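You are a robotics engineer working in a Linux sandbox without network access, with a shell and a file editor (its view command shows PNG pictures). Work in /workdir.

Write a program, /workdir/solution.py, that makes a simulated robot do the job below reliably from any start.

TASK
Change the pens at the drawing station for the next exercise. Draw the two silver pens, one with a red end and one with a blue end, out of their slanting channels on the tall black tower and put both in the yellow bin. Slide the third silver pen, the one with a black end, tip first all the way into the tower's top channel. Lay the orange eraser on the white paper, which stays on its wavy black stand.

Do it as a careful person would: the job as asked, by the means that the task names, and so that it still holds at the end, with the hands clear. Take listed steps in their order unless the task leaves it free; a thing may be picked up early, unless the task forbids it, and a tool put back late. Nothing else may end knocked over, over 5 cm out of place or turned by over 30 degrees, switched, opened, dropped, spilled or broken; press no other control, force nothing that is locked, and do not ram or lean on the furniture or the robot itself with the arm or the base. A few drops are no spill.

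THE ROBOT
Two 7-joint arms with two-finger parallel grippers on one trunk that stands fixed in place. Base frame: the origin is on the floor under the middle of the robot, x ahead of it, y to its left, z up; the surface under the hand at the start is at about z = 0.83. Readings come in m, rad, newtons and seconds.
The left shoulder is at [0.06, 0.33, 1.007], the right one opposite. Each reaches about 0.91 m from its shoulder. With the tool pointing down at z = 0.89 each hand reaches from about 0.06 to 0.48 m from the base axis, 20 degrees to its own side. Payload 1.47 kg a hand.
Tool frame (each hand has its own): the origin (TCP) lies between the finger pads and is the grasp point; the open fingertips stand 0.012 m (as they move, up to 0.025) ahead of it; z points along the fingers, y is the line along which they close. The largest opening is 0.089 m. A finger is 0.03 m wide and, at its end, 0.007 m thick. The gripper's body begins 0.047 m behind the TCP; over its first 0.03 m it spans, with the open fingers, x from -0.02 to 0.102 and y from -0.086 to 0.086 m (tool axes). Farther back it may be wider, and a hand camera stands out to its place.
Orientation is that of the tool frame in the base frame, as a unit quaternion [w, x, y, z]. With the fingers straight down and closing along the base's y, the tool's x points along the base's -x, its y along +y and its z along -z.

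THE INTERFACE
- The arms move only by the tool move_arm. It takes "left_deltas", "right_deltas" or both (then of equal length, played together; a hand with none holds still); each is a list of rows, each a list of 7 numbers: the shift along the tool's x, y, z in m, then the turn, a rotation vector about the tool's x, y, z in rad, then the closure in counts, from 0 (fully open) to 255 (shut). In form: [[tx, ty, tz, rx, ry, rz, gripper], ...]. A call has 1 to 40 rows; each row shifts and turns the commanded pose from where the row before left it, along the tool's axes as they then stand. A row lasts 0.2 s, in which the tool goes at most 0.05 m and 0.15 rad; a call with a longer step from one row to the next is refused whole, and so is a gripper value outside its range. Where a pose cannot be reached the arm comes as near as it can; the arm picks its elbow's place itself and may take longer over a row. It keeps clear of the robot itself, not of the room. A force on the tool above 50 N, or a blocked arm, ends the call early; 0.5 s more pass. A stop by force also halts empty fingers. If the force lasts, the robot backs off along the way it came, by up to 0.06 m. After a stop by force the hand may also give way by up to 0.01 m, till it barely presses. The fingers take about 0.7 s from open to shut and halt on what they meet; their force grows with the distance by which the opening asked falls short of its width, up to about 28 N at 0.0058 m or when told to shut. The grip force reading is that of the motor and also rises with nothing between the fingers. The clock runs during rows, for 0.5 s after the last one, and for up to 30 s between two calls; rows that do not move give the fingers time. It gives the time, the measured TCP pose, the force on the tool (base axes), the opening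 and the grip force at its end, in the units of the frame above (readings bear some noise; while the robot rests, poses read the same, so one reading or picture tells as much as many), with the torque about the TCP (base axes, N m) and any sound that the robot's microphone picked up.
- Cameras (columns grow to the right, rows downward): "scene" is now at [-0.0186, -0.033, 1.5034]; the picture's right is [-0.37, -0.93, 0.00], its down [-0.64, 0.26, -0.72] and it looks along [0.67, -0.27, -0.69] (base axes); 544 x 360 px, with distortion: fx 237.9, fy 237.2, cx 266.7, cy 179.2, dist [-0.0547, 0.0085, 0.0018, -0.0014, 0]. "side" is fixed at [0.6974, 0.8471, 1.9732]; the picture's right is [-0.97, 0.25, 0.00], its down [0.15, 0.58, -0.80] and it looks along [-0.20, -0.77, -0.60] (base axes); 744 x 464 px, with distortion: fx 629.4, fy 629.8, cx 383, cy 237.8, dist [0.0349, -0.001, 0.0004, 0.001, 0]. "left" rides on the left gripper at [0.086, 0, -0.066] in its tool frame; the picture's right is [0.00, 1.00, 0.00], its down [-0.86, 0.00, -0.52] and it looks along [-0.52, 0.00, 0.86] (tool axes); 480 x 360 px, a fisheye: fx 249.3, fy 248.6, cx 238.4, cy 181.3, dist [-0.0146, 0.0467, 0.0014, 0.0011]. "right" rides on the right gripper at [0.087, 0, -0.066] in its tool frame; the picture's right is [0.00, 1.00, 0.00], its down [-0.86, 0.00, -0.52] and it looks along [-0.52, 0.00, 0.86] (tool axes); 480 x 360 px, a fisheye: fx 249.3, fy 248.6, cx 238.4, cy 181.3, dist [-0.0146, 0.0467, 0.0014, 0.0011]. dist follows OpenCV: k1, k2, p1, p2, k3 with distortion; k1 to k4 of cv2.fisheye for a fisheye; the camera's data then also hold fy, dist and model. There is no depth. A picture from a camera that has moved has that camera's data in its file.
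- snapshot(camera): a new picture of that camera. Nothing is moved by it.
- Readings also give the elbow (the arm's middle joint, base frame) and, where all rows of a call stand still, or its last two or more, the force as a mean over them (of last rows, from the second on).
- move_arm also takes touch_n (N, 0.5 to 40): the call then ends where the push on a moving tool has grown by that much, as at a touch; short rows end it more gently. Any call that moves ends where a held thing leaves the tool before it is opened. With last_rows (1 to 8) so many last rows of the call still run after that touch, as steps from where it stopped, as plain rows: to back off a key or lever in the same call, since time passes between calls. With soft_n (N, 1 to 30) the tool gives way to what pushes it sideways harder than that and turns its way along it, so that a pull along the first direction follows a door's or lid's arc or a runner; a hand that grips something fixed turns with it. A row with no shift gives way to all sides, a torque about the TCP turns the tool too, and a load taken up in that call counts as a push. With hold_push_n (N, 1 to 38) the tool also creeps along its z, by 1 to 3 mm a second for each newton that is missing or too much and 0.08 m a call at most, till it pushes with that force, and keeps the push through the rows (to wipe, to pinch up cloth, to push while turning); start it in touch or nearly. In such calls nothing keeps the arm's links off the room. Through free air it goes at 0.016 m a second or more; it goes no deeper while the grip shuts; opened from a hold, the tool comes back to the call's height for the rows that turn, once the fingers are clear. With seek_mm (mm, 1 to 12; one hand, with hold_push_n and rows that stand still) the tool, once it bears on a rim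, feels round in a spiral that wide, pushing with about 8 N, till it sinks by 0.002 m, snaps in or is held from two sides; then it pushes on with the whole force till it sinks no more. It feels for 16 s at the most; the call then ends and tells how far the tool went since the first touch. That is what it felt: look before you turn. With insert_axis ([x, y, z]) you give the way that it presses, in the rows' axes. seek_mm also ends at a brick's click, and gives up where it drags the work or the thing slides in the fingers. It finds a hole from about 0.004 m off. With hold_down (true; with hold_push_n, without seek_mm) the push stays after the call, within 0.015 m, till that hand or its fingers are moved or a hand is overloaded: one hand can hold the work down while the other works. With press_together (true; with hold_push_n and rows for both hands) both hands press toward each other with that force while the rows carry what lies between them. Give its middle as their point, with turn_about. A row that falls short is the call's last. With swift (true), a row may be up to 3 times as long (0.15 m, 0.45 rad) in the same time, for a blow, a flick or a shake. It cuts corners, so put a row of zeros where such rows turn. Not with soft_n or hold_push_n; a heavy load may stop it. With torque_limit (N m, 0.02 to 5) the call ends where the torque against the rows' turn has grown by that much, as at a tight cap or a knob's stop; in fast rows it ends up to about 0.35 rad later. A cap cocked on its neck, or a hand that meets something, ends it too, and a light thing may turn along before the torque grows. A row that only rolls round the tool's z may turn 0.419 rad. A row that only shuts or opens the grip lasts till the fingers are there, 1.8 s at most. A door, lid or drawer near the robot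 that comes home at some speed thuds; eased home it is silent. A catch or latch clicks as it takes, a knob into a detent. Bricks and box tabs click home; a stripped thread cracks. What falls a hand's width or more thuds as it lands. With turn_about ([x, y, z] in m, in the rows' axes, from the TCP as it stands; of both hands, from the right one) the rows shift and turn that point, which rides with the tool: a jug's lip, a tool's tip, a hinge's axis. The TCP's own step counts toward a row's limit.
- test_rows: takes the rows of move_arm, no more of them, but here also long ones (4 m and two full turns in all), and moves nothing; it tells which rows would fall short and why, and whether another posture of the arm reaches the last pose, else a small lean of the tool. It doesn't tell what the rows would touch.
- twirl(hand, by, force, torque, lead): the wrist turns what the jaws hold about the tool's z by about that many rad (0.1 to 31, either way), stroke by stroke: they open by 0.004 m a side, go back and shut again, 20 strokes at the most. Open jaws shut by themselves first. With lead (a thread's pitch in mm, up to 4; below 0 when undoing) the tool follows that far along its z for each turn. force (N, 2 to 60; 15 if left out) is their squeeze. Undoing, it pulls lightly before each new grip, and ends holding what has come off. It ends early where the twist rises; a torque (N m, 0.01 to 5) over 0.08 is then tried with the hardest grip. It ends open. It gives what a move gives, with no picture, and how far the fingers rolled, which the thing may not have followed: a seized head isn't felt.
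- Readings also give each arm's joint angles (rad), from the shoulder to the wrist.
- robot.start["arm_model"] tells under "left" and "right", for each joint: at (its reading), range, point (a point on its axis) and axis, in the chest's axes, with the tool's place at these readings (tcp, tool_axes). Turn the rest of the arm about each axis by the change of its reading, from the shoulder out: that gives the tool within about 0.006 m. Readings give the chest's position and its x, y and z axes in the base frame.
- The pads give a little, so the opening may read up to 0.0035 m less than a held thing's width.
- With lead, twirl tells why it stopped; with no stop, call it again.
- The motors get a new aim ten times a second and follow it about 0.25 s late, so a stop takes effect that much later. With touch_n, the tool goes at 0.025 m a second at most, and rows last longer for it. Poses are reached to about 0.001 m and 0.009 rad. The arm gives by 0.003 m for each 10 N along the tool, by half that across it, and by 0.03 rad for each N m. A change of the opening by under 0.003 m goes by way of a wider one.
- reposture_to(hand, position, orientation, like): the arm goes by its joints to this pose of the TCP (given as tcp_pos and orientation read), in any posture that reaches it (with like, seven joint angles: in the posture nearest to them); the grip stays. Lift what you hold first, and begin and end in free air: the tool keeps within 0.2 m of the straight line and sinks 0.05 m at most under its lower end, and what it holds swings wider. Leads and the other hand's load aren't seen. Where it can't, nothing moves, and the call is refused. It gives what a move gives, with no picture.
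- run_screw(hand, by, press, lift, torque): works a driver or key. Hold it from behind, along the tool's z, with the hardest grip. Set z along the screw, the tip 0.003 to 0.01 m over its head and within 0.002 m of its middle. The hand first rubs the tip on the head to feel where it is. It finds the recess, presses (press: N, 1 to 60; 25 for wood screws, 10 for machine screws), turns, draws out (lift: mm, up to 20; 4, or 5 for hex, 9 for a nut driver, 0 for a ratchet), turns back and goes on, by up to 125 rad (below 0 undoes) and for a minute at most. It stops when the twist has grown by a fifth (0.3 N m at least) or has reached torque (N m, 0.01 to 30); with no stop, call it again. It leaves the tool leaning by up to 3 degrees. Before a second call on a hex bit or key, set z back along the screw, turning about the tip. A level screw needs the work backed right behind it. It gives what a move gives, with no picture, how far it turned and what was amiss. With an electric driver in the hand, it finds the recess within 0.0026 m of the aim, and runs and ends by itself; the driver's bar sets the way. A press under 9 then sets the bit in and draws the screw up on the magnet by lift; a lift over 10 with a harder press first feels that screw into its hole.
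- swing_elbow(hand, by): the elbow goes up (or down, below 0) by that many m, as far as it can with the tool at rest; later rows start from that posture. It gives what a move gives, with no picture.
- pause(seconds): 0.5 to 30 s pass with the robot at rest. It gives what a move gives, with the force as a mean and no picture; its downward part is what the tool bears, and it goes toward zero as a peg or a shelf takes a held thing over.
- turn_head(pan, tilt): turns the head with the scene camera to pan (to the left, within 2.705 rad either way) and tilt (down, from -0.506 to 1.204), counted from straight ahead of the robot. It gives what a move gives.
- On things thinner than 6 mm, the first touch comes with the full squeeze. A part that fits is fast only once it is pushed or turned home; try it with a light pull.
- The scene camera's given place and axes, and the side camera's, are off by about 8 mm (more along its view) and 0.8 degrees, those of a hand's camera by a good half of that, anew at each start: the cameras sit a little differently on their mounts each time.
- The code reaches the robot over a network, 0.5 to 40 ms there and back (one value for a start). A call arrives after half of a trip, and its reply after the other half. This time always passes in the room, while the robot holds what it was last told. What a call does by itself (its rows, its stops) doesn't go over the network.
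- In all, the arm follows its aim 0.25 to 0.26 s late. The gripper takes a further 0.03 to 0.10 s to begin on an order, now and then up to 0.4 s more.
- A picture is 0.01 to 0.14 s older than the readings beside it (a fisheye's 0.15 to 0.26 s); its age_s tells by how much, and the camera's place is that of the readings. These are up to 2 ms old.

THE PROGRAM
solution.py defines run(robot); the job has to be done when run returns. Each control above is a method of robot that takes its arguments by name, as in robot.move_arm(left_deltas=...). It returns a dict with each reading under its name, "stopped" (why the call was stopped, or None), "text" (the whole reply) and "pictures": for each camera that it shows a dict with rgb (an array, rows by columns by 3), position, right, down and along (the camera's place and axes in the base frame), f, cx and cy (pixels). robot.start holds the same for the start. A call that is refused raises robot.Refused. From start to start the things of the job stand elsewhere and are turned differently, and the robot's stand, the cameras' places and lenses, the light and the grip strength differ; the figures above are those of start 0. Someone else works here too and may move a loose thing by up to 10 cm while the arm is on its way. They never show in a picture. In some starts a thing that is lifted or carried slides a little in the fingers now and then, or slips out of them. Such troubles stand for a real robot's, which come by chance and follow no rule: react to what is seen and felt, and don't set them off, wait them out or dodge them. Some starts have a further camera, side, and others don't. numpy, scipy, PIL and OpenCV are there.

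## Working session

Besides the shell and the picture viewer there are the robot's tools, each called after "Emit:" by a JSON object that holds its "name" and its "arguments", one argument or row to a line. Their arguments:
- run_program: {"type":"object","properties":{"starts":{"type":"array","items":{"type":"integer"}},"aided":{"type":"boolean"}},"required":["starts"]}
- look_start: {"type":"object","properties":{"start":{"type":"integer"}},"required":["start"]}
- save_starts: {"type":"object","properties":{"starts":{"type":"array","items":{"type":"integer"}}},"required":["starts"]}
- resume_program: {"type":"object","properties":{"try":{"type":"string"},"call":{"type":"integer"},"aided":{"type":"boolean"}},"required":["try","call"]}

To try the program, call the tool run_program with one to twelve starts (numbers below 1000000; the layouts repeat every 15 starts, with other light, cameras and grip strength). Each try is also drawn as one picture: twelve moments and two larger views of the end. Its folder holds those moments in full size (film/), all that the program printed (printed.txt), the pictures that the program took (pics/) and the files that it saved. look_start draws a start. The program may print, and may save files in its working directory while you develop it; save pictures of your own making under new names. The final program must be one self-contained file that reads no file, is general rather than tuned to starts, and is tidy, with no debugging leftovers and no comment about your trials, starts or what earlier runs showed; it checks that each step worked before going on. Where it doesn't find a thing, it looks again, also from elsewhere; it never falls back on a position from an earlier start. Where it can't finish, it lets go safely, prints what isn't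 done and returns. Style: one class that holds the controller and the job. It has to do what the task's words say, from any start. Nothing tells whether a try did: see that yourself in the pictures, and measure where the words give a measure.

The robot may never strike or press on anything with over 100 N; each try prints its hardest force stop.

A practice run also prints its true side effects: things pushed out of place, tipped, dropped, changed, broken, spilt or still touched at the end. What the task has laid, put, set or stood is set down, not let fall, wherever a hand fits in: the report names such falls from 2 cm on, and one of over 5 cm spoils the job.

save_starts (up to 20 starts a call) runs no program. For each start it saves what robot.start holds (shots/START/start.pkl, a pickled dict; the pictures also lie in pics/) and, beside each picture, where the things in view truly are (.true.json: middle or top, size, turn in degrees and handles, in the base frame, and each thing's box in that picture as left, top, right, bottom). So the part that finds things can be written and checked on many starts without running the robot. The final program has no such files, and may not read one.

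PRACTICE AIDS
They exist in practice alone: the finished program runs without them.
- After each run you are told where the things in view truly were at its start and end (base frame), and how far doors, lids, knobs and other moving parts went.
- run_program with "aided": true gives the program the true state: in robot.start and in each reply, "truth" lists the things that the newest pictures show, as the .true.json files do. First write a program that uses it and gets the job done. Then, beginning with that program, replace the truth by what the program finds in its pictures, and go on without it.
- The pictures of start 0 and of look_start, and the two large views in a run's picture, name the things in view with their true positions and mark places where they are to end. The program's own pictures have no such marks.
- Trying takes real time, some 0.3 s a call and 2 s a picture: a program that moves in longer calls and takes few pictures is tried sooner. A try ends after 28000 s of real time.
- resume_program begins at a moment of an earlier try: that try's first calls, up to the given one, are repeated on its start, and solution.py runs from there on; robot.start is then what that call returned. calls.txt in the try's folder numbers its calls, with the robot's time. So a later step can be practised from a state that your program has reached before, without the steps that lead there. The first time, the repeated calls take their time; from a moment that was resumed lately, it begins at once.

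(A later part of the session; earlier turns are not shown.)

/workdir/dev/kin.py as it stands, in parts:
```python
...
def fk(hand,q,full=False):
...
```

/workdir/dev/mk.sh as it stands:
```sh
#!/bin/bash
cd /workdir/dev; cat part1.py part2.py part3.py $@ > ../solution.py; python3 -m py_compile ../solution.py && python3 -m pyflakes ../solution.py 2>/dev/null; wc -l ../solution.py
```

```bash
cd /workdir/dev; python3 - <<'E'
import glob,re
for lg in sorted(glob.glob('/workdir/runs/042*/log.txt')):
    if lg[23:26] not in ('150','155','156','159'): continue
    L=open(lg).read().split('\n'); print('==',lg[23:26])
    for i,l in enumerate(L):
        if ' PLAN ' in l and 'draw_out move_' in L[i-1]:
            j=i+1
            while 'LOOK' not in L[j] and 'FAIL' not in L[j]:
                m=re.search(r'(\w+) (\[.*?\]) q (\[.*?\]) F (\[.*?\])',L[j]); 
                print('  ',round(float(L[j].split()[0])-float(l.split()[0]),1),m[1],*(re.sub(' +',' ',m[k]) for k in (2,3))); j+=1
            print()
E
for s in 150 151 157 158; do grep -B14 -m1 "FAIL load_pen" ../runs/042_start$s/log.txt | grep -E "SPOT3|pick_up>grip|SPOT black" | sed 's/array(//g; s/ q \[[^]]*\]//; s/  */ /g' | cut -c1-120 | tail -1;  grep -B99 -m1 "FAIL load_pen" ../runs/042_start$s/log.txt | grep -E "pick_up>grip" | tail -2| sed 's/ q \[[^]]*\]//; s/  */ /g' | cut -c1-110; done
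```

```text
== 150
   1.9 move_ [ 0.328 -0.217 1.096] [-1.6 -0.2 2.6 2. -0.8 2.3 0.5]
   9.0 move_ [ 0.488 -0.225 1.083] [-0.8 1.1 2.1 1.8 -1.2 2.1 -2. ]
   10.5 swing [ 0.488 -0.226 1.083] [-1.6 0.3 2.2 1.9 -0.5 1.5 -2.4]
   12.7 move_ [ 0.365 -0.504 1.08 ] [-2.2 1.1 2.4 2.2 -0.9 1.8 -2.8]
   13.9 swing [ 0.365 -0.504 1.081] [-2.7 0.8 2.6 2.3 -0.7 1.4 -3. ]

   1.7 move_ [ 0.326 -0.215 1.092] [ 0.5 0.2 0.5 2. -0.8 2.4 0.7]
   8.2 move_ [ 0.492 -0.232 1.072] [ 1.9 -1. -1.1 1.9 -0.7 1.6 -2.2]
   10.2 swing [ 0.492 -0.231 1.072] [ 0.6 -0.2 -0.4 2. 0.2 1.3 -3. ]
   12.8 move_ [ 0.369 -0.477 1.081] [ 0.8 -0.8 -0.9 2.1 -0.4 1.6 -3.1]
   13.7 swing [ 0.369 -0.477 1.081] [ 0.8 -0.8 -0.9 2.1 -0.4 1.6 -3.1]

== 155
   2.0 move_ [ 0.383 -0.368 1.097] [-0.3 -0.2 1. 2.3 -1.1 2. 0.4]
   10.1 move_ [ 0.539 -0.372 1.085] [-1.2 -0.3 1.1 1.9 0. 1.2 3. ]
   11.7 move_ [ 0.491 -0.543 1.094] [-1.2 -0.2 0.7 1.9 0. 1.1 2.7]
   12.9 move_ [ 0.557 -0.624 1.081] [-1.2 0.2 0.8 1.6 -0.4 1.2 2.8]

   1.7 move_ [ 0.376 -0.367 1.092] [-0.3 -0.2 0.9 2.4 -1.1 1.9 0.5]
   9.2 move_ [ 0.546 -0.378 1.073] [-0.4 0. 0.2 1.7 0.2 1.4 2.9]
   10.8 move_ [ 0.494 -0.546 1.085] [-0.6 0.1 -0. 1.5 0.2 1.6 2.6]
   12.0 move_ [ 0.558 -0.602 1.083] [-0.6 0.5 -0. 1.1 0.2 1.7 2.6]
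   12.8 swing [ 0.558 -0.602 1.082] [-0.6 0.5 -0. 1.1 0.2 1.7 2.6]

== 156
   2.1 move_ [ 0.391 -0.328 1.087] [ 0.2 0. 0.6 2.2 -1.1 2.1 0.5]
   11.2 move_ [ 0.552 -0.32 1.064] [ 1.4 0.8 -1.8 1.7 0.6 1.5 2.5]
   12.5 swing [ 0.552 -0.319 1.064] [ 1.5 0.3 -1.5 1.8 0. 1.3 3. ]
   15.0 move_ [ 0.52 -0.519 1.08 ] [ 1.4 0.2 -1.8 1.8 -0. 1.3 2.6]

   1.7 move_ [ 0.389 -0.326 1.08 ] [ 0.1 0. 0.6 2.2 -1.1 2.1 0.6]
   9.0 move_ [ 0.551 -0.327 1.063] [-0. 0.1 -0.1 1.7 0.2 1.4 2.9]
   10.5 move_ [ 0.516 -0.488 1.081] [-0.2 0.1 -0.2 1.5 0.2 1.6 2.5]

== 159
   1.9 move_ [ 0.428 -0.217 1.093] [ 0.5 0.4 0.4 1.8 -1.1 2.4 0.5]
   2.7 swing [ 0.428 -0.217 1.093] [ 0.5 0.4 0.4 1.8 -1.1 2.4 0.5]
   8.2 move_ [ 0.478 -0.148 1.087] [ 0.1 -0.3 0.2 2.1 0.2 1.1 1.4]
   9.5 move_ [ 0.491 -0.292 1.082] [-0. -0.3 0. 2.1 0.2 1.2 1.1]

   4.9 move_ [ 0.463 -0.301 1.079] [-0.1 -0.1 0.2 1.8 -0. 1.7 1.3]

195.9 SPOT3 black pen ([ 0.417, -0.134, 0.839]), 88, 0) ([0.416, -0.133, 0.839], 89.0, 89)
179.7 load_pen>pick_up>grip move_ [ 0.35 -0.152 0.856] F [-0.2, 0.0, 0.1] w 0.0 
180.8 load_pen>pick_up>grip move_ [ 0.35 -0.152 0.856] F [-0.5, 0.2, -1.2] w 0.0281 
184.5 SPOT3 black pen ([ 0.376, -0.075, 0.839]), 90, 0) ([0.376, -0.074, 0.839], 90.0, 89)
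167.0 load_pen>pick_up>grip move_ [ 0.398 -0.205 0.858] F [-0.4, 0.3, -0.1] w 0.0 
168.0 load_pen>pick_up>grip move_ [ 0.398 -0.205 0.858] F [-0.3, 0.1, -0.2] w 0.028 
193.6 SPOT3 black pen ([ 0.48 , -0.122, 0.839]), 90, 0) ([0.48, -0.122, 0.839], 90.0, 89)
177.5 load_pen>pick_up>grip move_ [ 0.448 -0.256 0.854] F [-0.2, -0.3, 1.7] w 0.0 
178.6 load_pen>pick_up>grip move_ [ 0.448 -0.256 0.855] F [1.3, -1.0, 1.6] w 0.0276 
172.6 SPOT3 black pen ([ 0.446, -0.142, 0.839]), 89, 0) ([0.447, -0.141, 0.839], 89.0, 89)
156.4 load_pen>pick_up>grip move_ [ 0.398 -0.203 0.855] F [-0.2, 0.4, -0.1] w 0.0 
157.5 load_pen>pick_up>grip move_ [ 0.398 -0.203 0.855] F [0.1, 0.3, 1.1] w 0.028 
```

```bash
cd /workdir/dev; ./mk.sh; awk 'length>120' ../solution.py; cp ../solution.py bak/final_c.py; grep -n "pickle\|open(\|truth" ../solution.py
```

```text
1402 ../solution.py
```

Emit:
{"name": "run_program", "arguments": {
  "starts": [161,162,163,164,165,166,167,168,169,170,171,172]
}}

```text
start 161: the program ran to its end; ended at 268 s after 161 calls; force stops 0; side effects: none; picture: runs/043_start161/film.png
truly, at the start (base frame, m): red plotting pen middle [0.725, -0.465, 1.187], turned -29.0 degrees; parts bin middle [0.38, -0.484, 0.892], turned 6.0 degrees; blue plotting pen middle [0.727, -0.462, 1.129], turned 35.0 degrees; black plotting pen middle [0.45, -0.212, 0.839], turned 90.0 degrees; top pen channel top [0.791, -0.463, 1.162], turned 0.0 degrees; eraser middle [0.353, -0.269, 0.836], turned -47.0 degrees; white paper middle [0.713, -0.11, 0.969]; aluminium cube middle [0.489, 0.289, 0.85], turned 89.0 degrees; aluminium cube middle [0.489, 0.247, 0.85], turned 91.0 degrees; aluminium cube middle [0.489, 0.205, 0.85], turned 90.0 degrees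; aluminium cube middle [0.531, 0.289, 0.85], turned 89.0 degrees; aluminium cube middle [0.531, 0.247, 0.85], turned 91.0 degrees; aluminium cube middle [0.531, 0.205, 0.85], turned 89.0 degrees
truly, at the end (base frame, m): red plotting pen middle [0.356, -0.475, 0.843], turned 5.0 degrees; parts bin middle [0.38, -0.484, 0.892], turned 6.0 degrees; blue plotting pen middle [0.397, -0.469, 0.843], turned 7.0 degrees; black plotting pen middle [0.727, -0.462, 1.187], turned 97.0 degrees; top pen channel top [0.791, -0.463, 1.162], turned 0.0 degrees; eraser middle [0.692, -0.116, 0.969], turned 47.0 degrees; white paper middle [0.713, -0.11, 0.969]; reference pin middle [0.764, -0.265, 1.459], slid to 0.0 (shut 0.0, open 0.035); aluminium cube middle [0.489, 0.289, 0.85], turned 89.0 degrees; aluminium cube middle [0.489, 0.247, 0.85], turned 91.0 degrees; aluminium cube middle [0.489, 0.205, 0.85], turned 90.0 degrees; aluminium cube middle [0.531, 0.289, 0.85], turned 89.0 degrees; aluminium cube middle [0.531, 0.247, 0.85], turned 91.0 degrees; aluminium cube middle [0.531, 0.205, 0.85], turned 89.0 degrees
truly, parts that move: reference pin slides from 0 (shut) to 35 (open) mm: 0 at the start, 0 to 0 on the way, 0 at the end
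Setback: the fingers did not get the black pen as planned
The job is done.

start 162: the program ran to its end; ended at 231 s after 134 calls; force stops 0; side effects: none; picture: runs/043_start162/film.png
truly, at the start (base frame, m): red plotting pen middle [0.725, -0.515, 1.187], turned -29.0 degrees; parts bin middle [0.516, -0.507, 0.892], turned 179.0 degrees; blue plotting pen middle [0.727, -0.512, 1.129], turned 35.0 degrees; black plotting pen middle [0.45, -0.262, 0.839], turned 90.0 degrees; top pen channel top [0.791, -0.513, 1.162], turned 0.0 degrees; eraser middle [0.354, -0.25, 0.836], turned 111.0 degrees; white paper middle [0.713, -0.16, 0.969]; aluminium cube middle [0.489, 0.239, 0.85], turned 89.0 degrees; aluminium cube middle [0.489, 0.197, 0.85], turned 91.0 degrees; aluminium cube middle [0.531, 0.239, 0.85], turned 89.0 degrees; aluminium cube middle [0.489, 0.155, 0.85], turned 90.0 degrees
truly, at the end (base frame, m): red plotting pen middle [0.538, -0.524, 0.843], turned 178.0 degrees; parts bin middle [0.516, -0.507, 0.892], turned 179.0 degrees; blue plotting pen middle [0.497, -0.522, 0.843], turned -180.0 degrees; black plotting pen middle [0.727, -0.513, 1.187], turned 96.0 degrees; top pen channel top [0.791, -0.513, 1.162], turned 0.0 degrees; eraser middle [0.677, -0.182, 0.971], turned -137.0 degrees; white paper middle [0.712, -0.16, 0.969]; reference pin middle [0.764, -0.315, 1.459], slid to 0.0 (shut 0.0, open 0.035); aluminium cube middle [0.489, 0.239, 0.85], turned 89.0 degrees; aluminium cube middle [0.489, 0.197, 0.85], turned 91.0 degrees; aluminium cube middle [0.531, 0.239, 0.85], turned 89.0 degrees; aluminium cube middle [0.489, 0.155, 0.85], turned 90.0 degrees
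truly, parts that move: reference pin slides from 0 (shut) to 35 (open) mm: 0 at the start, 0 to 0 on the way, 0 at the end
The job is done.

start 163: the program ran to its end; ended at 244 s after 151 calls; force stops 0; side effects: none; picture: runs/043_start163/film.png
truly, at the start (base frame, m): red plotting pen middle [0.725, -0.465, 1.187], turned -29.0 degrees; parts bin middle [0.466, -0.46, 0.892], turned -60.0 degrees; blue plotting pen middle [0.727, -0.462, 1.129], turned 35.0 degrees; black plotting pen middle [0.45, -0.212, 0.839], turned 90.0 degrees; top pen channel top [0.791, -0.463, 1.162], turned 0.0 degrees; eraser middle [0.359, -0.175, 0.836], turned 14.0 degrees; white paper middle [0.713, -0.11, 0.969]; aluminium cube middle [0.489, 0.289, 0.85], turned 89.0 degrees; aluminium cube middle [0.489, 0.247, 0.85], turned 91.0 degrees; aluminium cube middle [0.531, 0.289, 0.85], turned 89.0 degrees; aluminium cube middle [0.531, 0.247, 0.85], turned 91.0 degrees; aluminium cube middle [0.489, 0.205, 0.85], turned 90.0 degrees; aluminium cube middle [0.573, 0.289, 0.85], turned 91.0 degrees; aluminium cube middle [0.531, 0.205, 0.85], turned 89.0 degrees; aluminium cube middle [0.573, 0.247, 0.85], turned 90.0 degrees; silver cube tray middle [0.531, 0.247, 0.835], turned 90.0 degrees
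truly, at the end (base frame, m): red plotting pen middle [0.465, -0.434, 0.843], turned -61.0 degrees; parts bin middle [0.466, -0.46, 0.892], turned -60.0 degrees; blue plotting pen middle [0.488, -0.473, 0.843], turned -60.0 degrees; black plotting pen middle [0.728, -0.464, 1.186], turned 93.0 degrees; top pen channel top [0.791, -0.463, 1.162], turned 0.0 degrees; eraser middle [0.697, -0.123, 0.97], turned 18.0 degrees; white paper middle [0.713, -0.11, 0.969]; reference pin middle [0.764, -0.265, 1.459], slid to 0.0 (shut 0.0, open 0.035); aluminium cube middle [0.489, 0.289, 0.85], turned 89.0 degrees; aluminium cube middle [0.489, 0.247, 0.85], turned 91.0 degrees; aluminium cube middle [0.531, 0.289, 0.85], turned 89.0 degrees; aluminium cube middle [0.531, 0.247, 0.85], turned 91.0 degrees; aluminium cube middle [0.489, 0.205, 0.85], turned 90.0 degrees; aluminium cube middle [0.573, 0.289, 0.85], turned 91.0 degrees; aluminium cube middle [0.531, 0.205, 0.85], turned 89.0 degrees; aluminium cube middle [0.573, 0.247, 0.85], turned 90.0 degrees
truly, parts that move: reference pin slides from 0 (shut) to 35 (open) mm: 0 at the start, 0 to 0 on the way, 0 at the end
The job is done.

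start 164: the program ran to its end; ended at 279 s after 168 calls; force stops 0; side effects: none; picture: runs/043_start164/film.png
truly, at the start (base frame, m): red plotting pen middle [0.675, -0.465, 1.187], turned -29.0 degrees; parts bin middle [0.389, -0.455, 0.892], turned 157.0 degrees; blue plotting pen middle [0.677, -0.462, 1.129], turned 35.0 degrees; black plotting pen middle [0.4, -0.212, 0.839], turned 90.0 degrees; top pen channel top [0.741, -0.463, 1.162], turned 0.0 degrees; eraser middle [0.509, -0.254, 0.836], turned 160.0 degrees; white paper middle [0.663, -0.11, 0.969]; aluminium cube middle [0.439, 0.289, 0.85], turned 89.0 degrees; aluminium cube middle [0.481, 0.289, 0.85], turned 89.0 degrees; aluminium cube middle [0.439, 0.247, 0.85], turned 91.0 degrees; aluminium cube middle [0.481, 0.247, 0.85], turned 91.0 degrees; aluminium cube middle [0.523, 0.289, 0.85], turned 91.0 degrees; aluminium cube middle [0.523, 0.247, 0.85], turned 90.0 degrees; aluminium cube middle [0.439, 0.205, 0.85], turned 90.0 degrees; aluminium cube middle [0.481, 0.205, 0.85], turned 89.0 degrees; silver cube tray middle [0.481, 0.247, 0.835], turned 90.0 degrees
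truly, at the end (base frame, m): red plotting pen middle [0.408, -0.49, 0.843], turned -125.0 degrees; parts bin middle [0.39, -0.455, 0.892], turned 157.0 degrees; blue plotting pen middle [0.361, -0.461, 0.843], turned 156.0 degrees; black plotting pen middle [0.677, -0.466, 1.187], turned -93.0 degrees; top pen channel top [0.741, -0.463, 1.162], turned 0.0 degrees; eraser middle [0.641, -0.134, 0.972], turned -101.0 degrees; white paper middle [0.662, -0.111, 0.969]; reference pin middle [0.714, -0.265, 1.459], slid to 0.0 (shut 0.0, open 0.035); aluminium cube middle [0.439, 0.289, 0.85], turned 89.0 degrees; aluminium cube middle [0.481, 0.289, 0.85], turned 89.0 degrees; aluminium cube middle [0.439, 0.247, 0.85], turned 91.0 degrees; aluminium cube middle [0.481, 0.247, 0.85], turned 91.0 degrees; aluminium cube middle [0.523, 0.289, 0.85], turned 91.0 degrees; aluminium cube middle [0.523, 0.247, 0.85], turned 90.0 degrees; aluminium cube middle [0.439, 0.205, 0.85], turned 90.0 degrees; aluminium cube middle [0.481, 0.205, 0.85], turned 89.0 degrees
truly, parts that move: reference pin slides from 0 (shut) to 35 (open) mm: 0 at the start, 0 to 0 on the way, 0 at the end
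Setback: the red pen slipped out of the fingers
Setback: the black pen slipped out of the fingers
The job is done.

start 165: the program ran to its end; ended at 271 s after 154 calls; force stops 0; side effects: none; picture: runs/043_start165/film.png
truly, at the start (base frame, m): red plotting pen middle [0.625, -0.365, 1.187], turned -29.0 degrees; parts bin middle [0.296, -0.487, 0.892], turned 87.0 degrees; blue plotting pen middle [0.627, -0.362, 1.129], turned 35.0 degrees; black plotting pen middle [0.35, -0.112, 0.839], turned 90.0 degrees; top pen channel top [0.691, -0.363, 1.162], turned 0.0 degrees; eraser middle [0.279, 0.008, 0.836], turned 97.0 degrees; white paper middle [0.613, -0.01, 0.969]; aluminium cube middle [0.389, 0.347, 0.85], turned 91.0 degrees; aluminium cube middle [0.389, 0.305, 0.85], turned 90.0 degrees; aluminium cube middle [0.389, 0.389, 0.85], turned 89.0 degrees; aluminium cube middle [0.431, 0.347, 0.85], turned 91.0 degrees; aluminium cube middle [0.431, 0.305, 0.85], turned 89.0 degrees; aluminium cube middle [0.431, 0.389, 0.85], turned 89.0 degrees; aluminium cube middle [0.473, 0.347, 0.85], turned 90.0 degrees; aluminium cube middle [0.473, 0.305, 0.85], turned 89.0 degrees; silver cube tray middle [0.431, 0.347, 0.835], turned 90.0 degrees
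truly, at the end (base frame, m): red plotting pen middle [0.285, -0.513, 0.843], turned 89.0 degrees; parts bin middle [0.296, -0.487, 0.892], turned 87.0 degrees; blue plotting pen middle [0.289, -0.464, 0.843], turned 87.0 degrees; black plotting pen middle [0.627, -0.361, 1.187], turned 95.0 degrees; top pen channel top [0.691, -0.363, 1.162], turned 0.0 degrees; eraser middle [0.598, -0.024, 0.97], turned 29.0 degrees; white paper middle [0.613, -0.01, 0.969]; reference pin middle [0.664, -0.165, 1.459], slid to 0.0 (shut 0.0, open 0.035); aluminium cube middle [0.389, 0.347, 0.85], turned 91.0 degrees; aluminium cube middle [0.389, 0.305, 0.85], turned 90.0 degrees; aluminium cube middle [0.389, 0.389, 0.85], turned 89.0 degrees; aluminium cube middle [0.431, 0.347, 0.85], turned 91.0 degrees; aluminium cube middle [0.431, 0.305, 0.85], turned 89.0 degrees; aluminium cube middle [0.431, 0.389, 0.85], turned 89.0 degrees; aluminium cube middle [0.473, 0.347, 0.85], turned 90.0 degrees; aluminium cube middle [0.473, 0.305, 0.85], turned 89.0 degrees
truly, parts that move: reference pin slides from 0 (shut) to 35 (open) mm: 0 at the start, 0 to 0 on the way, 0 at the end
The job is done.

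start 166: the program ran to its end; ended at 279 s after 166 calls; force stops 0; side effects: none; picture: runs/043_start166/film.png
truly, at the start (base frame, m): red plotting pen middle [0.675, -0.415, 1.187], turned -29.0 degrees; parts bin middle [0.378, -0.479, 0.892], turned 134.0 degrees; blue plotting pen middle [0.677, -0.412, 1.129], turned 35.0 degrees; black plotting pen middle [0.4, -0.162, 0.839], turned 90.0 degrees; top pen channel top [0.741, -0.413, 1.162], turned 0.0 degrees; eraser middle [0.312, -0.216, 0.836], turned -43.0 degrees; white paper middle [0.663, -0.06, 0.969]; aluminium cube middle [0.439, 0.339, 0.85], turned 89.0 degrees; aluminium cube middle [0.439, 0.297, 0.85], turned 91.0 degrees; aluminium cube middle [0.439, 0.255, 0.85], turned 90.0 degrees; aluminium cube middle [0.481, 0.339, 0.85], turned 89.0 degrees; aluminium cube middle [0.481, 0.297, 0.85], turned 91.0 degrees; aluminium cube middle [0.481, 0.255, 0.85], turned 89.0 degrees; silver cube tray middle [0.481, 0.297, 0.835], turned 90.0 degrees; aluminium cube middle [0.523, 0.339, 0.85], turned 91.0 degrees; aluminium cube middle [0.523, 0.297, 0.85], turned 90.0 degrees
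truly, at the end (base frame, m): red plotting pen middle [0.384, -0.506, 0.843], turned 135.0 degrees; parts bin middle [0.378, -0.479, 0.892], turned 134.0 degrees; blue plotting pen middle [0.353, -0.473, 0.843], turned 134.0 degrees; black plotting pen middle [0.678, -0.415, 1.186], turned 104.0 degrees; top pen channel top [0.741, -0.413, 1.162], turned 0.0 degrees; eraser middle [0.637, -0.069, 0.97], turned 83.0 degrees; white paper middle [0.663, -0.06, 0.969]; reference pin middle [0.714, -0.215, 1.459], slid to 0.0 (shut 0.0, open 0.035); aluminium cube middle [0.439, 0.339, 0.85], turned 89.0 degrees; aluminium cube middle [0.439, 0.297, 0.85], turned 91.0 degrees; aluminium cube middle [0.439, 0.255, 0.85], turned 90.0 degrees; aluminium cube middle [0.481, 0.339, 0.85], turned 89.0 degrees; aluminium cube middle [0.481, 0.297, 0.85], turned 91.0 degrees; aluminium cube middle [0.481, 0.255, 0.85], turned 89.0 degrees; silver cube tray middle [0.481, 0.297, 0.835], turned 90.0 degrees; aluminium cube middle [0.523, 0.339, 0.85], turned 91.0 degrees
truly, parts that move: reference pin slides from 0 (shut) to 35 (open) mm: 0 at the start, 0 to 0 on the way, 0 at the end
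Setback: the fingers did not get the black pen as planned
The job is done.

start 167: the program ran to its end; ended at 217 s after 128 calls; force stops 0; side effects: none; picture: runs/043_start167/film.png
truly, at the start (base frame, m): red plotting pen middle [0.725, -0.515, 1.187], turned -29.0 degrees; parts bin middle [0.495, -0.486, 0.892], turned -57.0 degrees; blue plotting pen middle [0.727, -0.512, 1.129], turned 35.0 degrees; black plotting pen middle [0.45, -0.262, 0.839], turned 90.0 degrees; top pen channel top [0.791, -0.513, 1.162], turned 0.0 degrees; eraser middle [0.558, -0.156, 0.836], turned -134.0 degrees; white paper middle [0.713, -0.16, 0.969]; aluminium cube middle [0.489, 0.239, 0.85], turned 89.0 degrees; aluminium cube middle [0.531, 0.239, 0.85], turned 89.0 degrees; aluminium cube middle [0.489, 0.197, 0.85], turned 91.0 degrees; aluminium cube middle [0.531, 0.197, 0.85], turned 91.0 degrees; aluminium cube middle [0.573, 0.239, 0.85], turned 91.0 degrees; aluminium cube middle [0.489, 0.155, 0.85], turned 90.0 degrees; aluminium cube middle [0.573, 0.197, 0.85], turned 90.0 degrees; silver cube tray middle [0.531, 0.197, 0.835], turned 90.0 degrees; aluminium cube middle [0.531, 0.155, 0.85], turned 89.0 degrees
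truly, at the end (base frame, m): red plotting pen middle [0.491, -0.459, 0.843], turned -58.0 degrees; parts bin middle [0.495, -0.486, 0.892], turned -57.0 degrees; blue plotting pen middle [0.516, -0.497, 0.843], turned -58.0 degrees; black plotting pen middle [0.727, -0.512, 1.187], turned 96.0 degrees; top pen channel top [0.791, -0.513, 1.162], turned 0.0 degrees; eraser middle [0.677, -0.164, 0.969], turned 135.0 degrees; white paper middle [0.713, -0.159, 0.969]; reference pin middle [0.764, -0.315, 1.459], slid to 0.0 (shut 0.0, open 0.035); aluminium cube middle [0.489, 0.239, 0.85], turned 89.0 degrees; aluminium cube middle [0.531, 0.239, 0.85], turned 89.0 degrees; aluminium cube middle [0.489, 0.197, 0.85], turned 91.0 degrees; aluminium cube middle [0.531, 0.197, 0.85], turned 91.0 degrees; aluminium cube middle [0.573, 0.239, 0.85], turned 91.0 degrees; aluminium cube middle [0.489, 0.155, 0.85], turned 90.0 degrees; aluminium cube middle [0.573, 0.197, 0.85], turned 90.0 degrees; silver cube tray middle [0.531, 0.197, 0.835], turned 90.0 degrees
truly, parts that move: reference pin slides from 0 (shut) to 35 (open) mm: 0 at the start, 0 to 0 on the way, 0 at the end
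The job is done.

start 168: the program ran to its end; ended at 224 s after 132 calls; force stops 0; side effects: none; picture: runs/043_start168/film.png
truly, at the start (base frame, m): red plotting pen middle [0.725, -0.465, 1.187], turned -29.0 degrees; parts bin middle [0.53, -0.462, 0.892], turned -16.0 degrees; blue plotting pen middle [0.727, -0.462, 1.129], turned 35.0 degrees; black plotting pen middle [0.45, -0.212, 0.839], turned 90.0 degrees; top pen channel top [0.791, -0.463, 1.162], turned 0.0 degrees; eraser middle [0.434, -0.072, 0.836], turned -174.0 degrees; white paper middle [0.713, -0.11, 0.969]; aluminium cube middle [0.489, 0.289, 0.85], turned 89.0 degrees; aluminium cube middle [0.489, 0.247, 0.85], turned 91.0 degrees; aluminium cube middle [0.489, 0.205, 0.85], turned 90.0 degrees; aluminium cube middle [0.531, 0.289, 0.85], turned 89.0 degrees; aluminium cube middle [0.531, 0.247, 0.85], turned 91.0 degrees; aluminium cube middle [0.531, 0.205, 0.85], turned 89.0 degrees
truly, at the end (base frame, m): red plotting pen middle [0.515, -0.444, 0.843], turned -18.0 degrees; parts bin middle [0.53, -0.462, 0.892], turned -16.0 degrees; blue plotting pen middle [0.554, -0.456, 0.843], turned -15.0 degrees; black plotting pen middle [0.727, -0.462, 1.187], turned 97.0 degrees; top pen channel top [0.791, -0.463, 1.162], turned 0.0 degrees; eraser middle [0.673, -0.128, 0.97], turned -163.0 degrees; white paper middle [0.712, -0.11, 0.969]; reference pin middle [0.764, -0.265, 1.459], slid to 0.0 (shut 0.0, open 0.035); aluminium cube middle [0.489, 0.289, 0.85], turned 89.0 degrees; aluminium cube middle [0.489, 0.247, 0.85], turned 91.0 degrees; aluminium cube middle [0.489, 0.205, 0.85], turned 90.0 degrees; aluminium cube middle [0.531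, 0.289, 0.85], turned 89.0 degrees; aluminium cube middle [0.531, 0.247, 0.85], turned 91.0 degrees; aluminium cube middle [0.531, 0.205, 0.85], turned 89.0 degrees
truly, parts that move: reference pin slides from 0 (shut) to 35 (open) mm: 0 at the start, 0 to 0 on the way, 0 at the end
The job is done.

start 169: the program ran to its end; ended at 258 s after 152 calls; force stops 0; side effects: none; picture: runs/043_start169/film.png
truly, at the start (base frame, m): red plotting pen middle [0.675, -0.465, 1.187], turned -29.0 degrees; parts bin middle [0.416, -0.498, 0.892], turned 104.0 degrees; blue plotting pen middle [0.677, -0.462, 1.129], turned 35.0 degrees; black plotting pen middle [0.4, -0.212, 0.839], turned 90.0 degrees; top pen channel top [0.741, -0.463, 1.162], turned 0.0 degrees; eraser middle [0.317, -0.104, 0.836], turned 115.0 degrees; white paper middle [0.663, -0.11, 0.969]; aluminium cube middle [0.439, 0.289, 0.85], turned 89.0 degrees; aluminium cube middle [0.481, 0.289, 0.85], turned 89.0 degrees; aluminium cube middle [0.439, 0.247, 0.85], turned 91.0 degrees; aluminium cube middle [0.481, 0.247, 0.85], turned 91.0 degrees; aluminium cube middle [0.523, 0.289, 0.85], turned 91.0 degrees; aluminium cube middle [0.523, 0.247, 0.85], turned 90.0 degrees; aluminium cube middle [0.439, 0.205, 0.85], turned 90.0 degrees; aluminium cube middle [0.481, 0.205, 0.85], turned 89.0 degrees; silver cube tray middle [0.481, 0.247, 0.835], turned 90.0 degrees
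truly, at the end (base frame, m): red plotting pen middle [0.405, -0.522, 0.843], turned 103.0 degrees; parts bin middle [0.416, -0.498, 0.892], turned 104.0 degrees; blue plotting pen middle [0.398, -0.483, 0.843], turned 107.0 degrees; black plotting pen middle [0.678, -0.462, 1.186], turned 118.0 degrees; top pen channel top [0.741, -0.463, 1.162], turned 0.0 degrees; eraser middle [0.643, -0.122, 0.97], turned 19.0 degrees; white paper middle [0.662, -0.108, 0.968]; reference pin middle [0.714, -0.265, 1.459], slid to 0.0 (shut 0.0, open 0.035); aluminium cube middle [0.439, 0.289, 0.85], turned 89.0 degrees; aluminium cube middle [0.481, 0.289, 0.85], turned 89.0 degrees; aluminium cube middle [0.439, 0.247, 0.85], turned 91.0 degrees; aluminium cube middle [0.481, 0.247, 0.85], turned 91.0 degrees; aluminium cube middle [0.523, 0.289, 0.85], turned 91.0 degrees; aluminium cube middle [0.523, 0.247, 0.85], turned 90.0 degrees; aluminium cube middle [0.439, 0.205, 0.85], turned 90.0 degrees; aluminium cube middle [0.481, 0.205, 0.85], turned 89.0 degrees
truly, parts that move: reference pin slides from 0 (shut) to 35 (open) mm: 0 at the start, 0 to 0 on the way, 0 at the end
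The job is done.

start 170: the program ran to its end; ended at 278 s after 147 calls; force stops 0; side effects: none; picture: runs/043_start170/film.png
truly, at the start (base frame, m): red plotting pen middle [0.675, -0.515, 1.187], turned -29.0 degrees; parts bin middle [0.489, -0.614, 0.892], turned 88.0 degrees; blue plotting pen middle [0.677, -0.512, 1.129], turned 35.0 degrees; black plotting pen middle [0.4, -0.262, 0.839], turned 90.0 degrees; top pen channel top [0.741, -0.514, 1.162], turned 0.0 degrees; eraser middle [0.451, -0.343, 0.836], turned 121.0 degrees; white paper middle [0.663, -0.16, 0.969]; aluminium cube middle [0.439, 0.239, 0.85], turned 89.0 degrees; aluminium cube middle [0.439, 0.197, 0.85], turned 91.0 degrees; aluminium cube middle [0.481, 0.239, 0.85], turned 89.0 degrees; aluminium cube middle [0.481, 0.197, 0.85], turned 91.0 degrees; aluminium cube middle [0.439, 0.155, 0.85], turned 90.0 degrees; aluminium cube middle [0.523, 0.239, 0.85], turned 91.0 degrees; silver cube tray middle [0.481, 0.197, 0.835], turned 90.0 degrees; aluminium cube middle [0.481, 0.155, 0.85], turned 89.0 degrees; aluminium cube middle [0.523, 0.197, 0.85], turned 90.0 degrees
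truly, at the end (base frame, m): red plotting pen middle [0.476, -0.64, 0.843], turned 89.0 degrees; parts bin middle [0.489, -0.614, 0.892], turned 88.0 degrees; blue plotting pen middle [0.479, -0.595, 0.843], turned 87.0 degrees; black plotting pen middle [0.677, -0.512, 1.187], turned 97.0 degrees; top pen channel top [0.741, -0.514, 1.162], turned 0.0 degrees; eraser middle [0.648, -0.177, 0.97], turned -14.0 degrees; white paper middle [0.663, -0.16, 0.969]; reference pin middle [0.714, -0.315, 1.459], slid to 0.0 (shut 0.0, open 0.035); aluminium cube middle [0.439, 0.239, 0.85], turned 89.0 degrees; aluminium cube middle [0.439, 0.197, 0.85], turned 91.0 degrees; aluminium cube middle [0.481, 0.239, 0.85], turned 89.0 degrees; aluminium cube middle [0.481, 0.197, 0.85], turned 91.0 degrees; aluminium cube middle [0.439, 0.155, 0.85], turned 90.0 degrees; aluminium cube middle [0.523, 0.239, 0.85], turned 91.0 degrees; silver cube tray middle [0.481, 0.197, 0.835], turned 90.0 degrees; aluminium cube middle [0.481, 0.155, 0.85], turned 89.0 degrees
truly, parts that move: reference pin slides from 0 (shut) to 35 (open) mm: 0 at the start, 0 to 0 on the way, 0 at the end
The job is done.

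start 171: the program ran to its end; ended at 295 s after 166 calls; force stops 0; side effects: none; picture: runs/043_start171/film.png
truly, at the start (base frame, m): red plotting pen middle [0.725, -0.465, 1.187], turned -29.0 degrees; parts bin middle [0.447, -0.514, 0.892], turned 98.0 degrees; blue plotting pen middle [0.727, -0.462, 1.129], turned 35.0 degrees; black plotting pen middle [0.45, -0.212, 0.839], turned 90.0 degrees; top pen channel top [0.791, -0.463, 1.162], turned 0.0 degrees; eraser middle [0.385, -0.088, 0.836], turned 41.0 degrees; white paper middle [0.713, -0.11, 0.969]; aluminium cube middle [0.489, 0.289, 0.85], turned 89.0 degrees; aluminium cube middle [0.489, 0.247, 0.85], turned 91.0 degrees; aluminium cube middle [0.489, 0.205, 0.85], turned 90.0 degrees; aluminium cube middle [0.531, 0.289, 0.85], turned 89.0 degrees; aluminium cube middle [0.531, 0.247, 0.85], turned 91.0 degrees; aluminium cube middle [0.531, 0.205, 0.85], turned 89.0 degrees
truly, at the end (base frame, m): red plotting pen middle [0.431, -0.539, 0.843], turned 98.0 degrees; parts bin middle [0.447, -0.514, 0.892], turned 98.0 degrees; blue plotting pen middle [0.429, -0.492, 0.843], turned 97.0 degrees; black plotting pen middle [0.728, -0.465, 1.186], turned 63.0 degrees; top pen channel top [0.791, -0.463, 1.162], turned 0.0 degrees; eraser middle [0.695, -0.124, 0.97], turned 18.0 degrees; white paper middle [0.713, -0.109, 0.969]; reference pin middle [0.764, -0.265, 1.459], slid to 0.0 (shut 0.0, open 0.035); aluminium cube middle [0.489, 0.289, 0.85], turned 89.0 degrees; aluminium cube middle [0.489, 0.247, 0.85], turned 91.0 degrees; aluminium cube middle [0.489, 0.205, 0.85], turned 90.0 degrees; aluminium cube middle [0.531, 0.289, 0.85], turned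 89.0 degrees; aluminium cube middle [0.531, 0.247, 0.85], turned 91.0 degrees; aluminium cube middle [0.531, 0.205, 0.85], turned 89.0 degrees
truly, parts that move: reference pin slides from 0 (shut) to 35 (open) mm: 0 at the start, 0 to 0 on the way, 0 at the end
Setback: the black pen slipped out of the fingers
The job is done.

start 172: the program ran to its end; ended at 262 s after 143 calls; force stops 0; side effects: none; picture: runs/043_start172/film.png
truly, at the start (base frame, m): red plotting pen middle [0.725, -0.465, 1.187], turned -29.0 degrees; parts bin middle [0.422, -0.564, 0.892], turned 100.0 degrees; blue plotting pen middle [0.727, -0.462, 1.129], turned 35.0 degrees; black plotting pen middle [0.45, -0.212, 0.839], turned 90.0 degrees; top pen channel top [0.791, -0.463, 1.162], turned 0.0 degrees; eraser middle [0.371, -0.301, 0.836], turned -41.0 degrees; white paper middle [0.713, -0.11, 0.969]; aluminium cube middle [0.489, 0.289, 0.85], turned 89.0 degrees; aluminium cube middle [0.489, 0.247, 0.85], turned 91.0 degrees; aluminium cube middle [0.489, 0.205, 0.85], turned 90.0 degrees; aluminium cube middle [0.531, 0.289, 0.85], turned 89.0 degrees; aluminium cube middle [0.531, 0.247, 0.85], turned 91.0 degrees; aluminium cube middle [0.531, 0.205, 0.85], turned 89.0 degrees
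truly, at the end (base frame, m): red plotting pen middle [0.411, -0.586, 0.843], turned 97.0 degrees; parts bin middle [0.422, -0.564, 0.892], turned 100.0 degrees; blue plotting pen middle [0.405, -0.546, 0.843], turned 102.0 degrees; black plotting pen middle [0.727, -0.463, 1.186], turned 98.0 degrees; top pen channel top [0.791, -0.463, 1.162], turned 0.0 degrees; eraser middle [0.691, -0.118, 0.97], turned 47.0 degrees; white paper middle [0.712, -0.11, 0.969]; reference pin middle [0.764, -0.265, 1.459], slid to 0.0 (shut 0.0, open 0.035); aluminium cube middle [0.489, 0.289, 0.85], turned 89.0 degrees; aluminium cube middle [0.489, 0.247, 0.85], turned 91.0 degrees; aluminium cube middle [0.489, 0.205, 0.85], turned 90.0 degrees; aluminium cube middle [0.531, 0.289, 0.85], turned 89.0 degrees; aluminium cube middle [0.531, 0.247, 0.85], turned 91.0 degrees; aluminium cube middle [0.531, 0.205, 0.85], turned 89.0 degrees
truly, parts that move: reference pin slides from 0 (shut) to 35 (open) mm: 0 at the start, 0 to 0 on the way, 0 at the end
The job is done.
```

View /workdir/runs/043_start164/film.png

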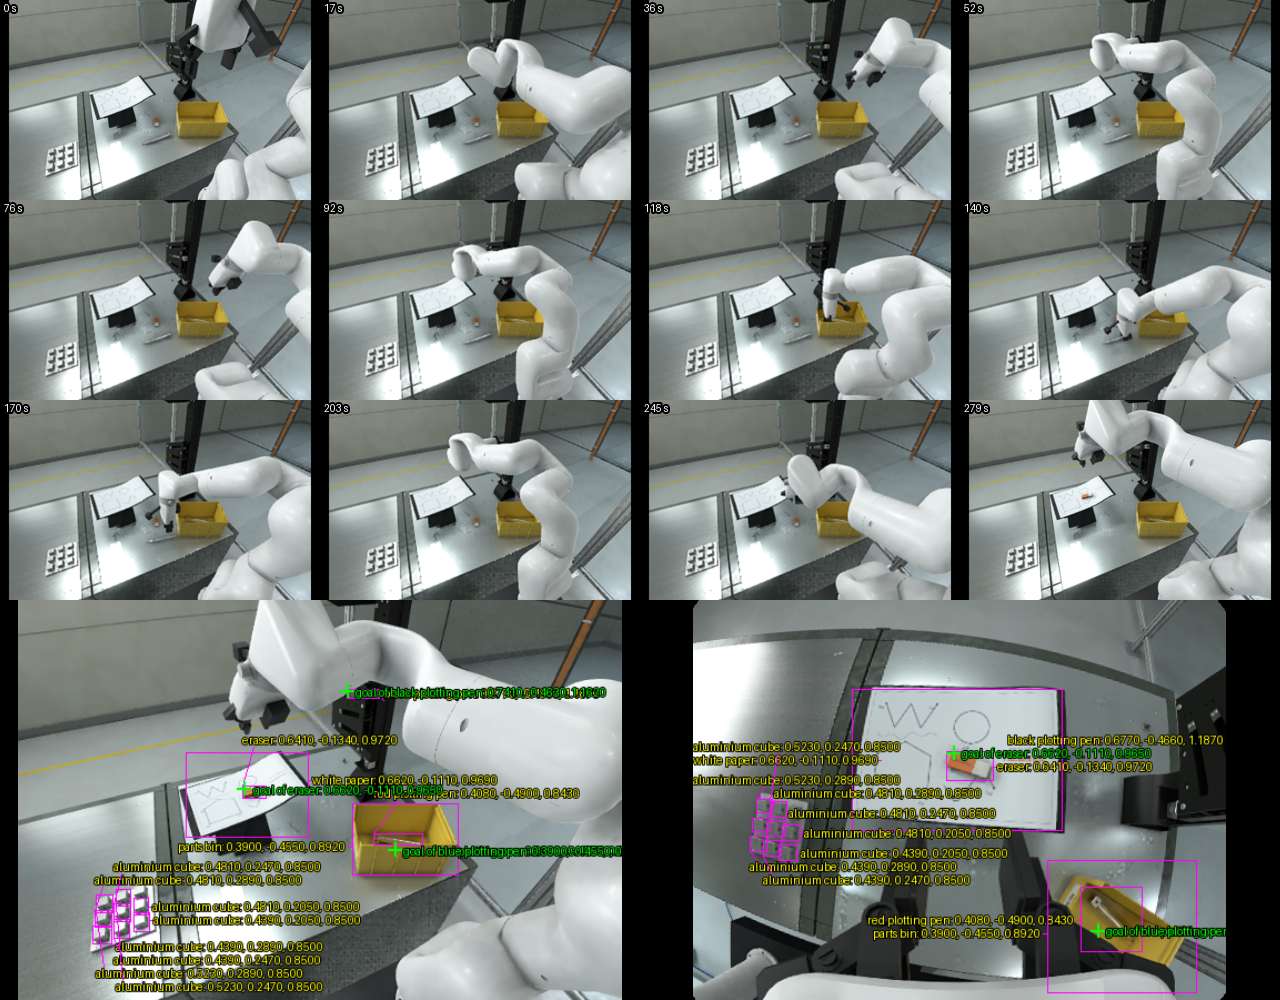

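View /workdir/runs/043_start165/film.png

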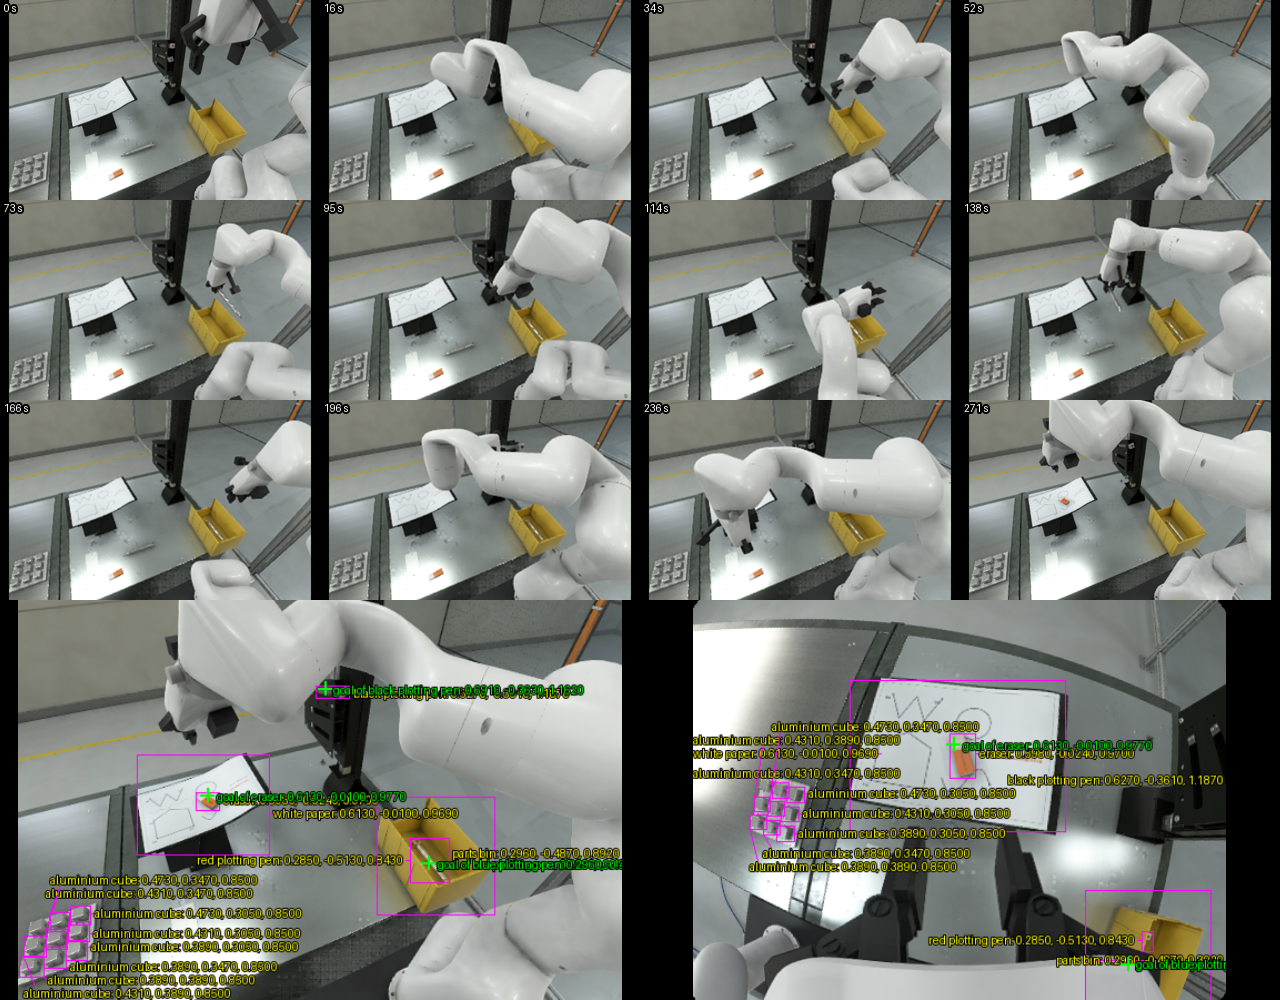

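```bash
cd /workdir/dev; cat kin.py | head -40; grep -c "repos" ../runs/035*/log.txt ../runs/042*/log.txt | grep -v ":0"; grep -c reposture ../runs/043*/calls.txt ../runs/030*/calls.txt | grep -v ":0"; grep -B1 "repos" ../runs/042*/log.txt ../runs/035*/log.txt | sed 's/  */ /g' | cut -c9-140
```

```text
import numpy as np, pickle
from scipy.spatial.transform import Rotation as Rot
S=pickle.load(open('/workdir/shots/0/start.pkl','rb'))
CH=np.array([0,0,1.007])
def fk(hand,q,full=False):
    m=S['arm_model'][hand]
    R=np.eye(3);t=np.zeros(3);P=[];A=[]
    for i in range(7):
        a=np.array(m['axis'][i]);a/=np.linalg.norm(a);p=np.array(m['point'][i])
        P.append(R@p+t+CH);A.append(R@a)
        Ri=Rot.from_rotvec(a*(q[i]-m['at'][i])).as_matrix()
        t=R@(p-Ri@p)+t;R=R@Ri
    pos=R@np.array(m['tcp'])+t+CH;Rt=R@np.array(m['tool_axes']).T
    return (pos,Rt,np.array(P),np.array(A)) if full else (pos,Rt)
def ik(hand,pos,R,q0,it=100):
    rng=np.array(S['arm_model'][hand]['range']);q=np.array(q0,float)
    for k in range(it):
        p,Rt,P,A=fk(hand,q,True)
        e=np.r_[pos-p,0.3*Rot.from_matrix(R@Rt.T).as_rotvec()]
        if np.linalg.norm(e)<2e-4: break
        J=np.vstack([np.cross(A,p-P).T,0.3*A.T])
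        dq=J.T@np.linalg.solve(J@J.T+1e-3*np.eye(6),e)
        dq*=min(1,0.3/np.abs(dq).max())
        q=np.clip(q+dq,rng[:,0]+.02,rng[:,1]-.02)
    return q,np.linalg.norm(e)
def frame(z,x):
    z=np.array(z,float);z/=np.linalg.norm(z);x=np.array(x,float);x=x-z*(x@z);x/=np.linalg.norm(x)
    return np.c_[x,np.cross(z,x),z]
if __name__=='__main__':
    np.set_printoptions(precision=2,suppress=True,linewidth=150)
    rs=np.random.RandomState(0)
    for pos in [(0.55,-0.365,1.21),(0.38,-0.365,1.27),(0.65,-0.515,1.21)]:
      for th in [21,50]:
        for up in [-1,1]:
            t=np.radians(th);R=frame([np.cos(t),0,-np.sin(t)],[0,0,up])
            print(pos,th,'cam up' if up>0 else 'cam down')
            q,e=ik('right',np.array(pos),R,S['arm_model']['right']['at']);print('   near',q,round(e,4),fk('right',q,True)[2][3])
            for k in range(3):
                q,e=ik('right',np.array(pos),R,rs.uniform(-2,2,7)*[1,.5,1,0,1,0,1]+[0,0,0,1,0,1,0])
                if e<1e-3: print('       ',q,fk('right',q,True)[2][3])
../runs/035_start150/log.txt:1
../runs/035_start154/log.txt:1
../runs/042_start150/log.txt:1
../runs/042_start156/log.txt:1
../runs/042_start157/log.txt:1
../runs/043_start165/calls.txt:1
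../runs/043_start170/calls.txt:1
../runs/043_start171/calls.txt:1
../runs/043_start172/calls.txt:1
042_start150/log.txt-91.6 go_round>reach>raise_elbow swing [ 0.291 -0.28 1.169] q [-2.4 1.1 3. 2.3 -0.3 1.6 0.6] F [0.3, 0.1, 0.3] w
042_start150/log.txt:97.2 look_at>travel>unwind repos [ 0.29 -0.28 1.17] q [ 0.2 -1.1 0.1 2.3 -0. 1.5 0.2] F [0.3, -0.3, -1.0] w 0.0

042_start156/log.txt-101.6 go_round>reach>raise_elbow swing [ 0.29 -0.28 1.17] q [ 3. 1.1 -3. 2.3 0.2 1.5 -0. ] F [-0.4, -0.2, -0.2]
042_start156/log.txt:106.8 look_at>travel>unwind repos [ 0.29 -0.28 1.17] q [ 0.2 -1.1 0.1 2.3 -0. 1.5 0.2] F [-0.4, 0.1, -1.0] w 0.

042_start157/log.txt-96.8 go_round>reach>raise_elbow swing [ 0.294 -0.281 1.169] q [ 2.9 1.1 -2.9 2.3 0.2 1.5 -0.1] F [-0.2, -0.6, 0
042_start157/log.txt:101.5 look_at>travel>unwind repos [ 0.29 -0.28 1.17] q [ 0.2 -1.1 0.1 2.3 -0. 1.5 0.2] F [0.4, -0.1, -0.7] w 0.

035_start150/log.txt-125.3 go_round>reach>raise_elbow swing [ 0.289 -0.281 1.171] q [-2.4 1.1 3. 2.3 -0.3 1.6 0.6] F [-1.2, 0.2, -0.
035_start150/log.txt:131.3 look_at>travel>unwind repos [ 0.29 -0.28 1.17] q [ 0.2 -1.1 0.1 2.3 -0. 1.5 0.2] F [0.7, -0.1, -0.7] w 0.

035_start154/log.txt-218.0 go_round>reach>raise_elbow swing [ 0.292 -0.281 1.171] q [-2.4 1.1 3. 2.3 -0.4 1.6 0.6] F [0.8, 0.6, 1.2]
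035_start154/log.txt:222.7 line_up>travel>unwind repos [ 0.29 -0.281 1.17 ] q [ 0.2 -1.1 0.1 2.3 -0. 1.5 0.2] F [0.4, 0.0, -0.5] w 0
```

```bash
cd /workdir/dev; cat > uw.py <<'E'
from kin import *
np.set_printoptions(precision=2,suppress=True,linewidth=150)
b=np.array([.2,-1.1,.1,2.3,0,1.5,.2])
for a in ([-2.4,1.1,3,2.3,-.3,1.6,.6],[3,1.1,-3,2.3,.2,1.5,0]):
    print()
    for s in np.linspace(0,1,9):
        p,R,P,A=fk('right',np.array(a)*(1-s)+b*s,True); print(round(s,2),'tcp',p,'z',R[:,2],'wrist',P[5],'elbow',P[3])
E
python3 uw.py
```

```text
0.0 tcp [ 0.28 -0.28  1.17] z [ 0.36  0.06 -0.93] wrist [ 0.13 -0.33  1.38] elbow [-0.11 -0.5   1.19]
0.12 tcp [ 0.32 -0.24  1.08] z [-0.06  0.08 -0.99] wrist [ 0.27 -0.31  1.32] elbow [-0.01 -0.5   1.24]
0.25 tcp [ 0.31 -0.21  0.98] z [-0.37 -0.06 -0.93] wrist [ 0.35 -0.25  1.23] elbow [ 0.08 -0.46  1.27]
0.38 tcp [ 0.3  -0.22  0.91] z [-0.52 -0.26 -0.82] wrist [ 0.38 -0.2   1.16] elbow [ 0.12 -0.38  1.29]
0.5 tcp [ 0.31 -0.25  0.89] z [-0.51 -0.41 -0.75] wrist [ 0.38 -0.17  1.13] elbow [ 0.11 -0.31  1.3 ]
0.62 tcp [ 0.33 -0.27  0.93] z [-0.39 -0.51 -0.77] wrist [ 0.36 -0.16  1.16] elbow [ 0.05 -0.25  1.29]
0.75 tcp [ 0.34 -0.26  1.01] z [-0.15 -0.5  -0.85] wrist [ 0.3  -0.15  1.24] elbow [-0.03 -0.24  1.28]
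0.88 tcp [ 0.32 -0.25  1.1 ] z [ 0.17 -0.33 -0.93] wrist [ 0.21 -0.19  1.33] elbow [-0.12 -0.28  1.24]
1.0 tcp [ 0.28 -0.26  1.19] z [ 0.43  0.03 -0.9 ] wrist [ 0.1  -0.28  1.38] elbow [-0.17 -0.37  1.19]

0.0 tcp [ 0.29 -0.28  1.19] z [ 0.42  0.05 -0.91] wrist [ 0.12 -0.29  1.38] elbow [-0.17 -0.29  1.19]
0.12 tcp [ 0.34 -0.29  1.08] z [ 0.07 -0.21 -0.97] wrist [ 0.25 -0.23  1.32] elbow [-0.09 -0.22  1.24]
0.25 tcp [ 0.35 -0.3   0.98] z [-0.29 -0.26 -0.92] wrist [ 0.35 -0.23  1.23] elbow [ 0.01 -0.21  1.27]
0.38 tcp [ 0.34 -0.3   0.91] z [-0.53 -0.15 -0.83] wrist [ 0.4  -0.26  1.15] elbow [ 0.08 -0.25  1.29]
0.5 tcp [ 0.32 -0.27  0.89] z [-0.62  0.01 -0.79] wrist [ 0.42 -0.28  1.13] elbow [ 0.11 -0.32  1.3 ]
0.62 tcp [ 0.33 -0.24  0.93] z [-0.54  0.17 -0.82] wrist [ 0.4  -0.3   1.17] elbow [ 0.09 -0.4   1.3 ]
0.75 tcp [ 0.34 -0.23  1.02] z [-0.31  0.29 -0.91] wrist [ 0.34 -0.33  1.26] elbow [ 0.01 -0.44  1.28]
0.88 tcp [ 0.32 -0.25  1.12] z [ 0.06  0.27 -0.96] wrist [ 0.24 -0.34  1.34] elbow [-0.09 -0.44  1.24]
1.0 tcp [ 0.28 -0.26  1.19] z [ 0.43  0.03 -0.9 ] wrist [ 0.1  -0.28  1.38] elbow [-0.17 -0.37  1.19]
```

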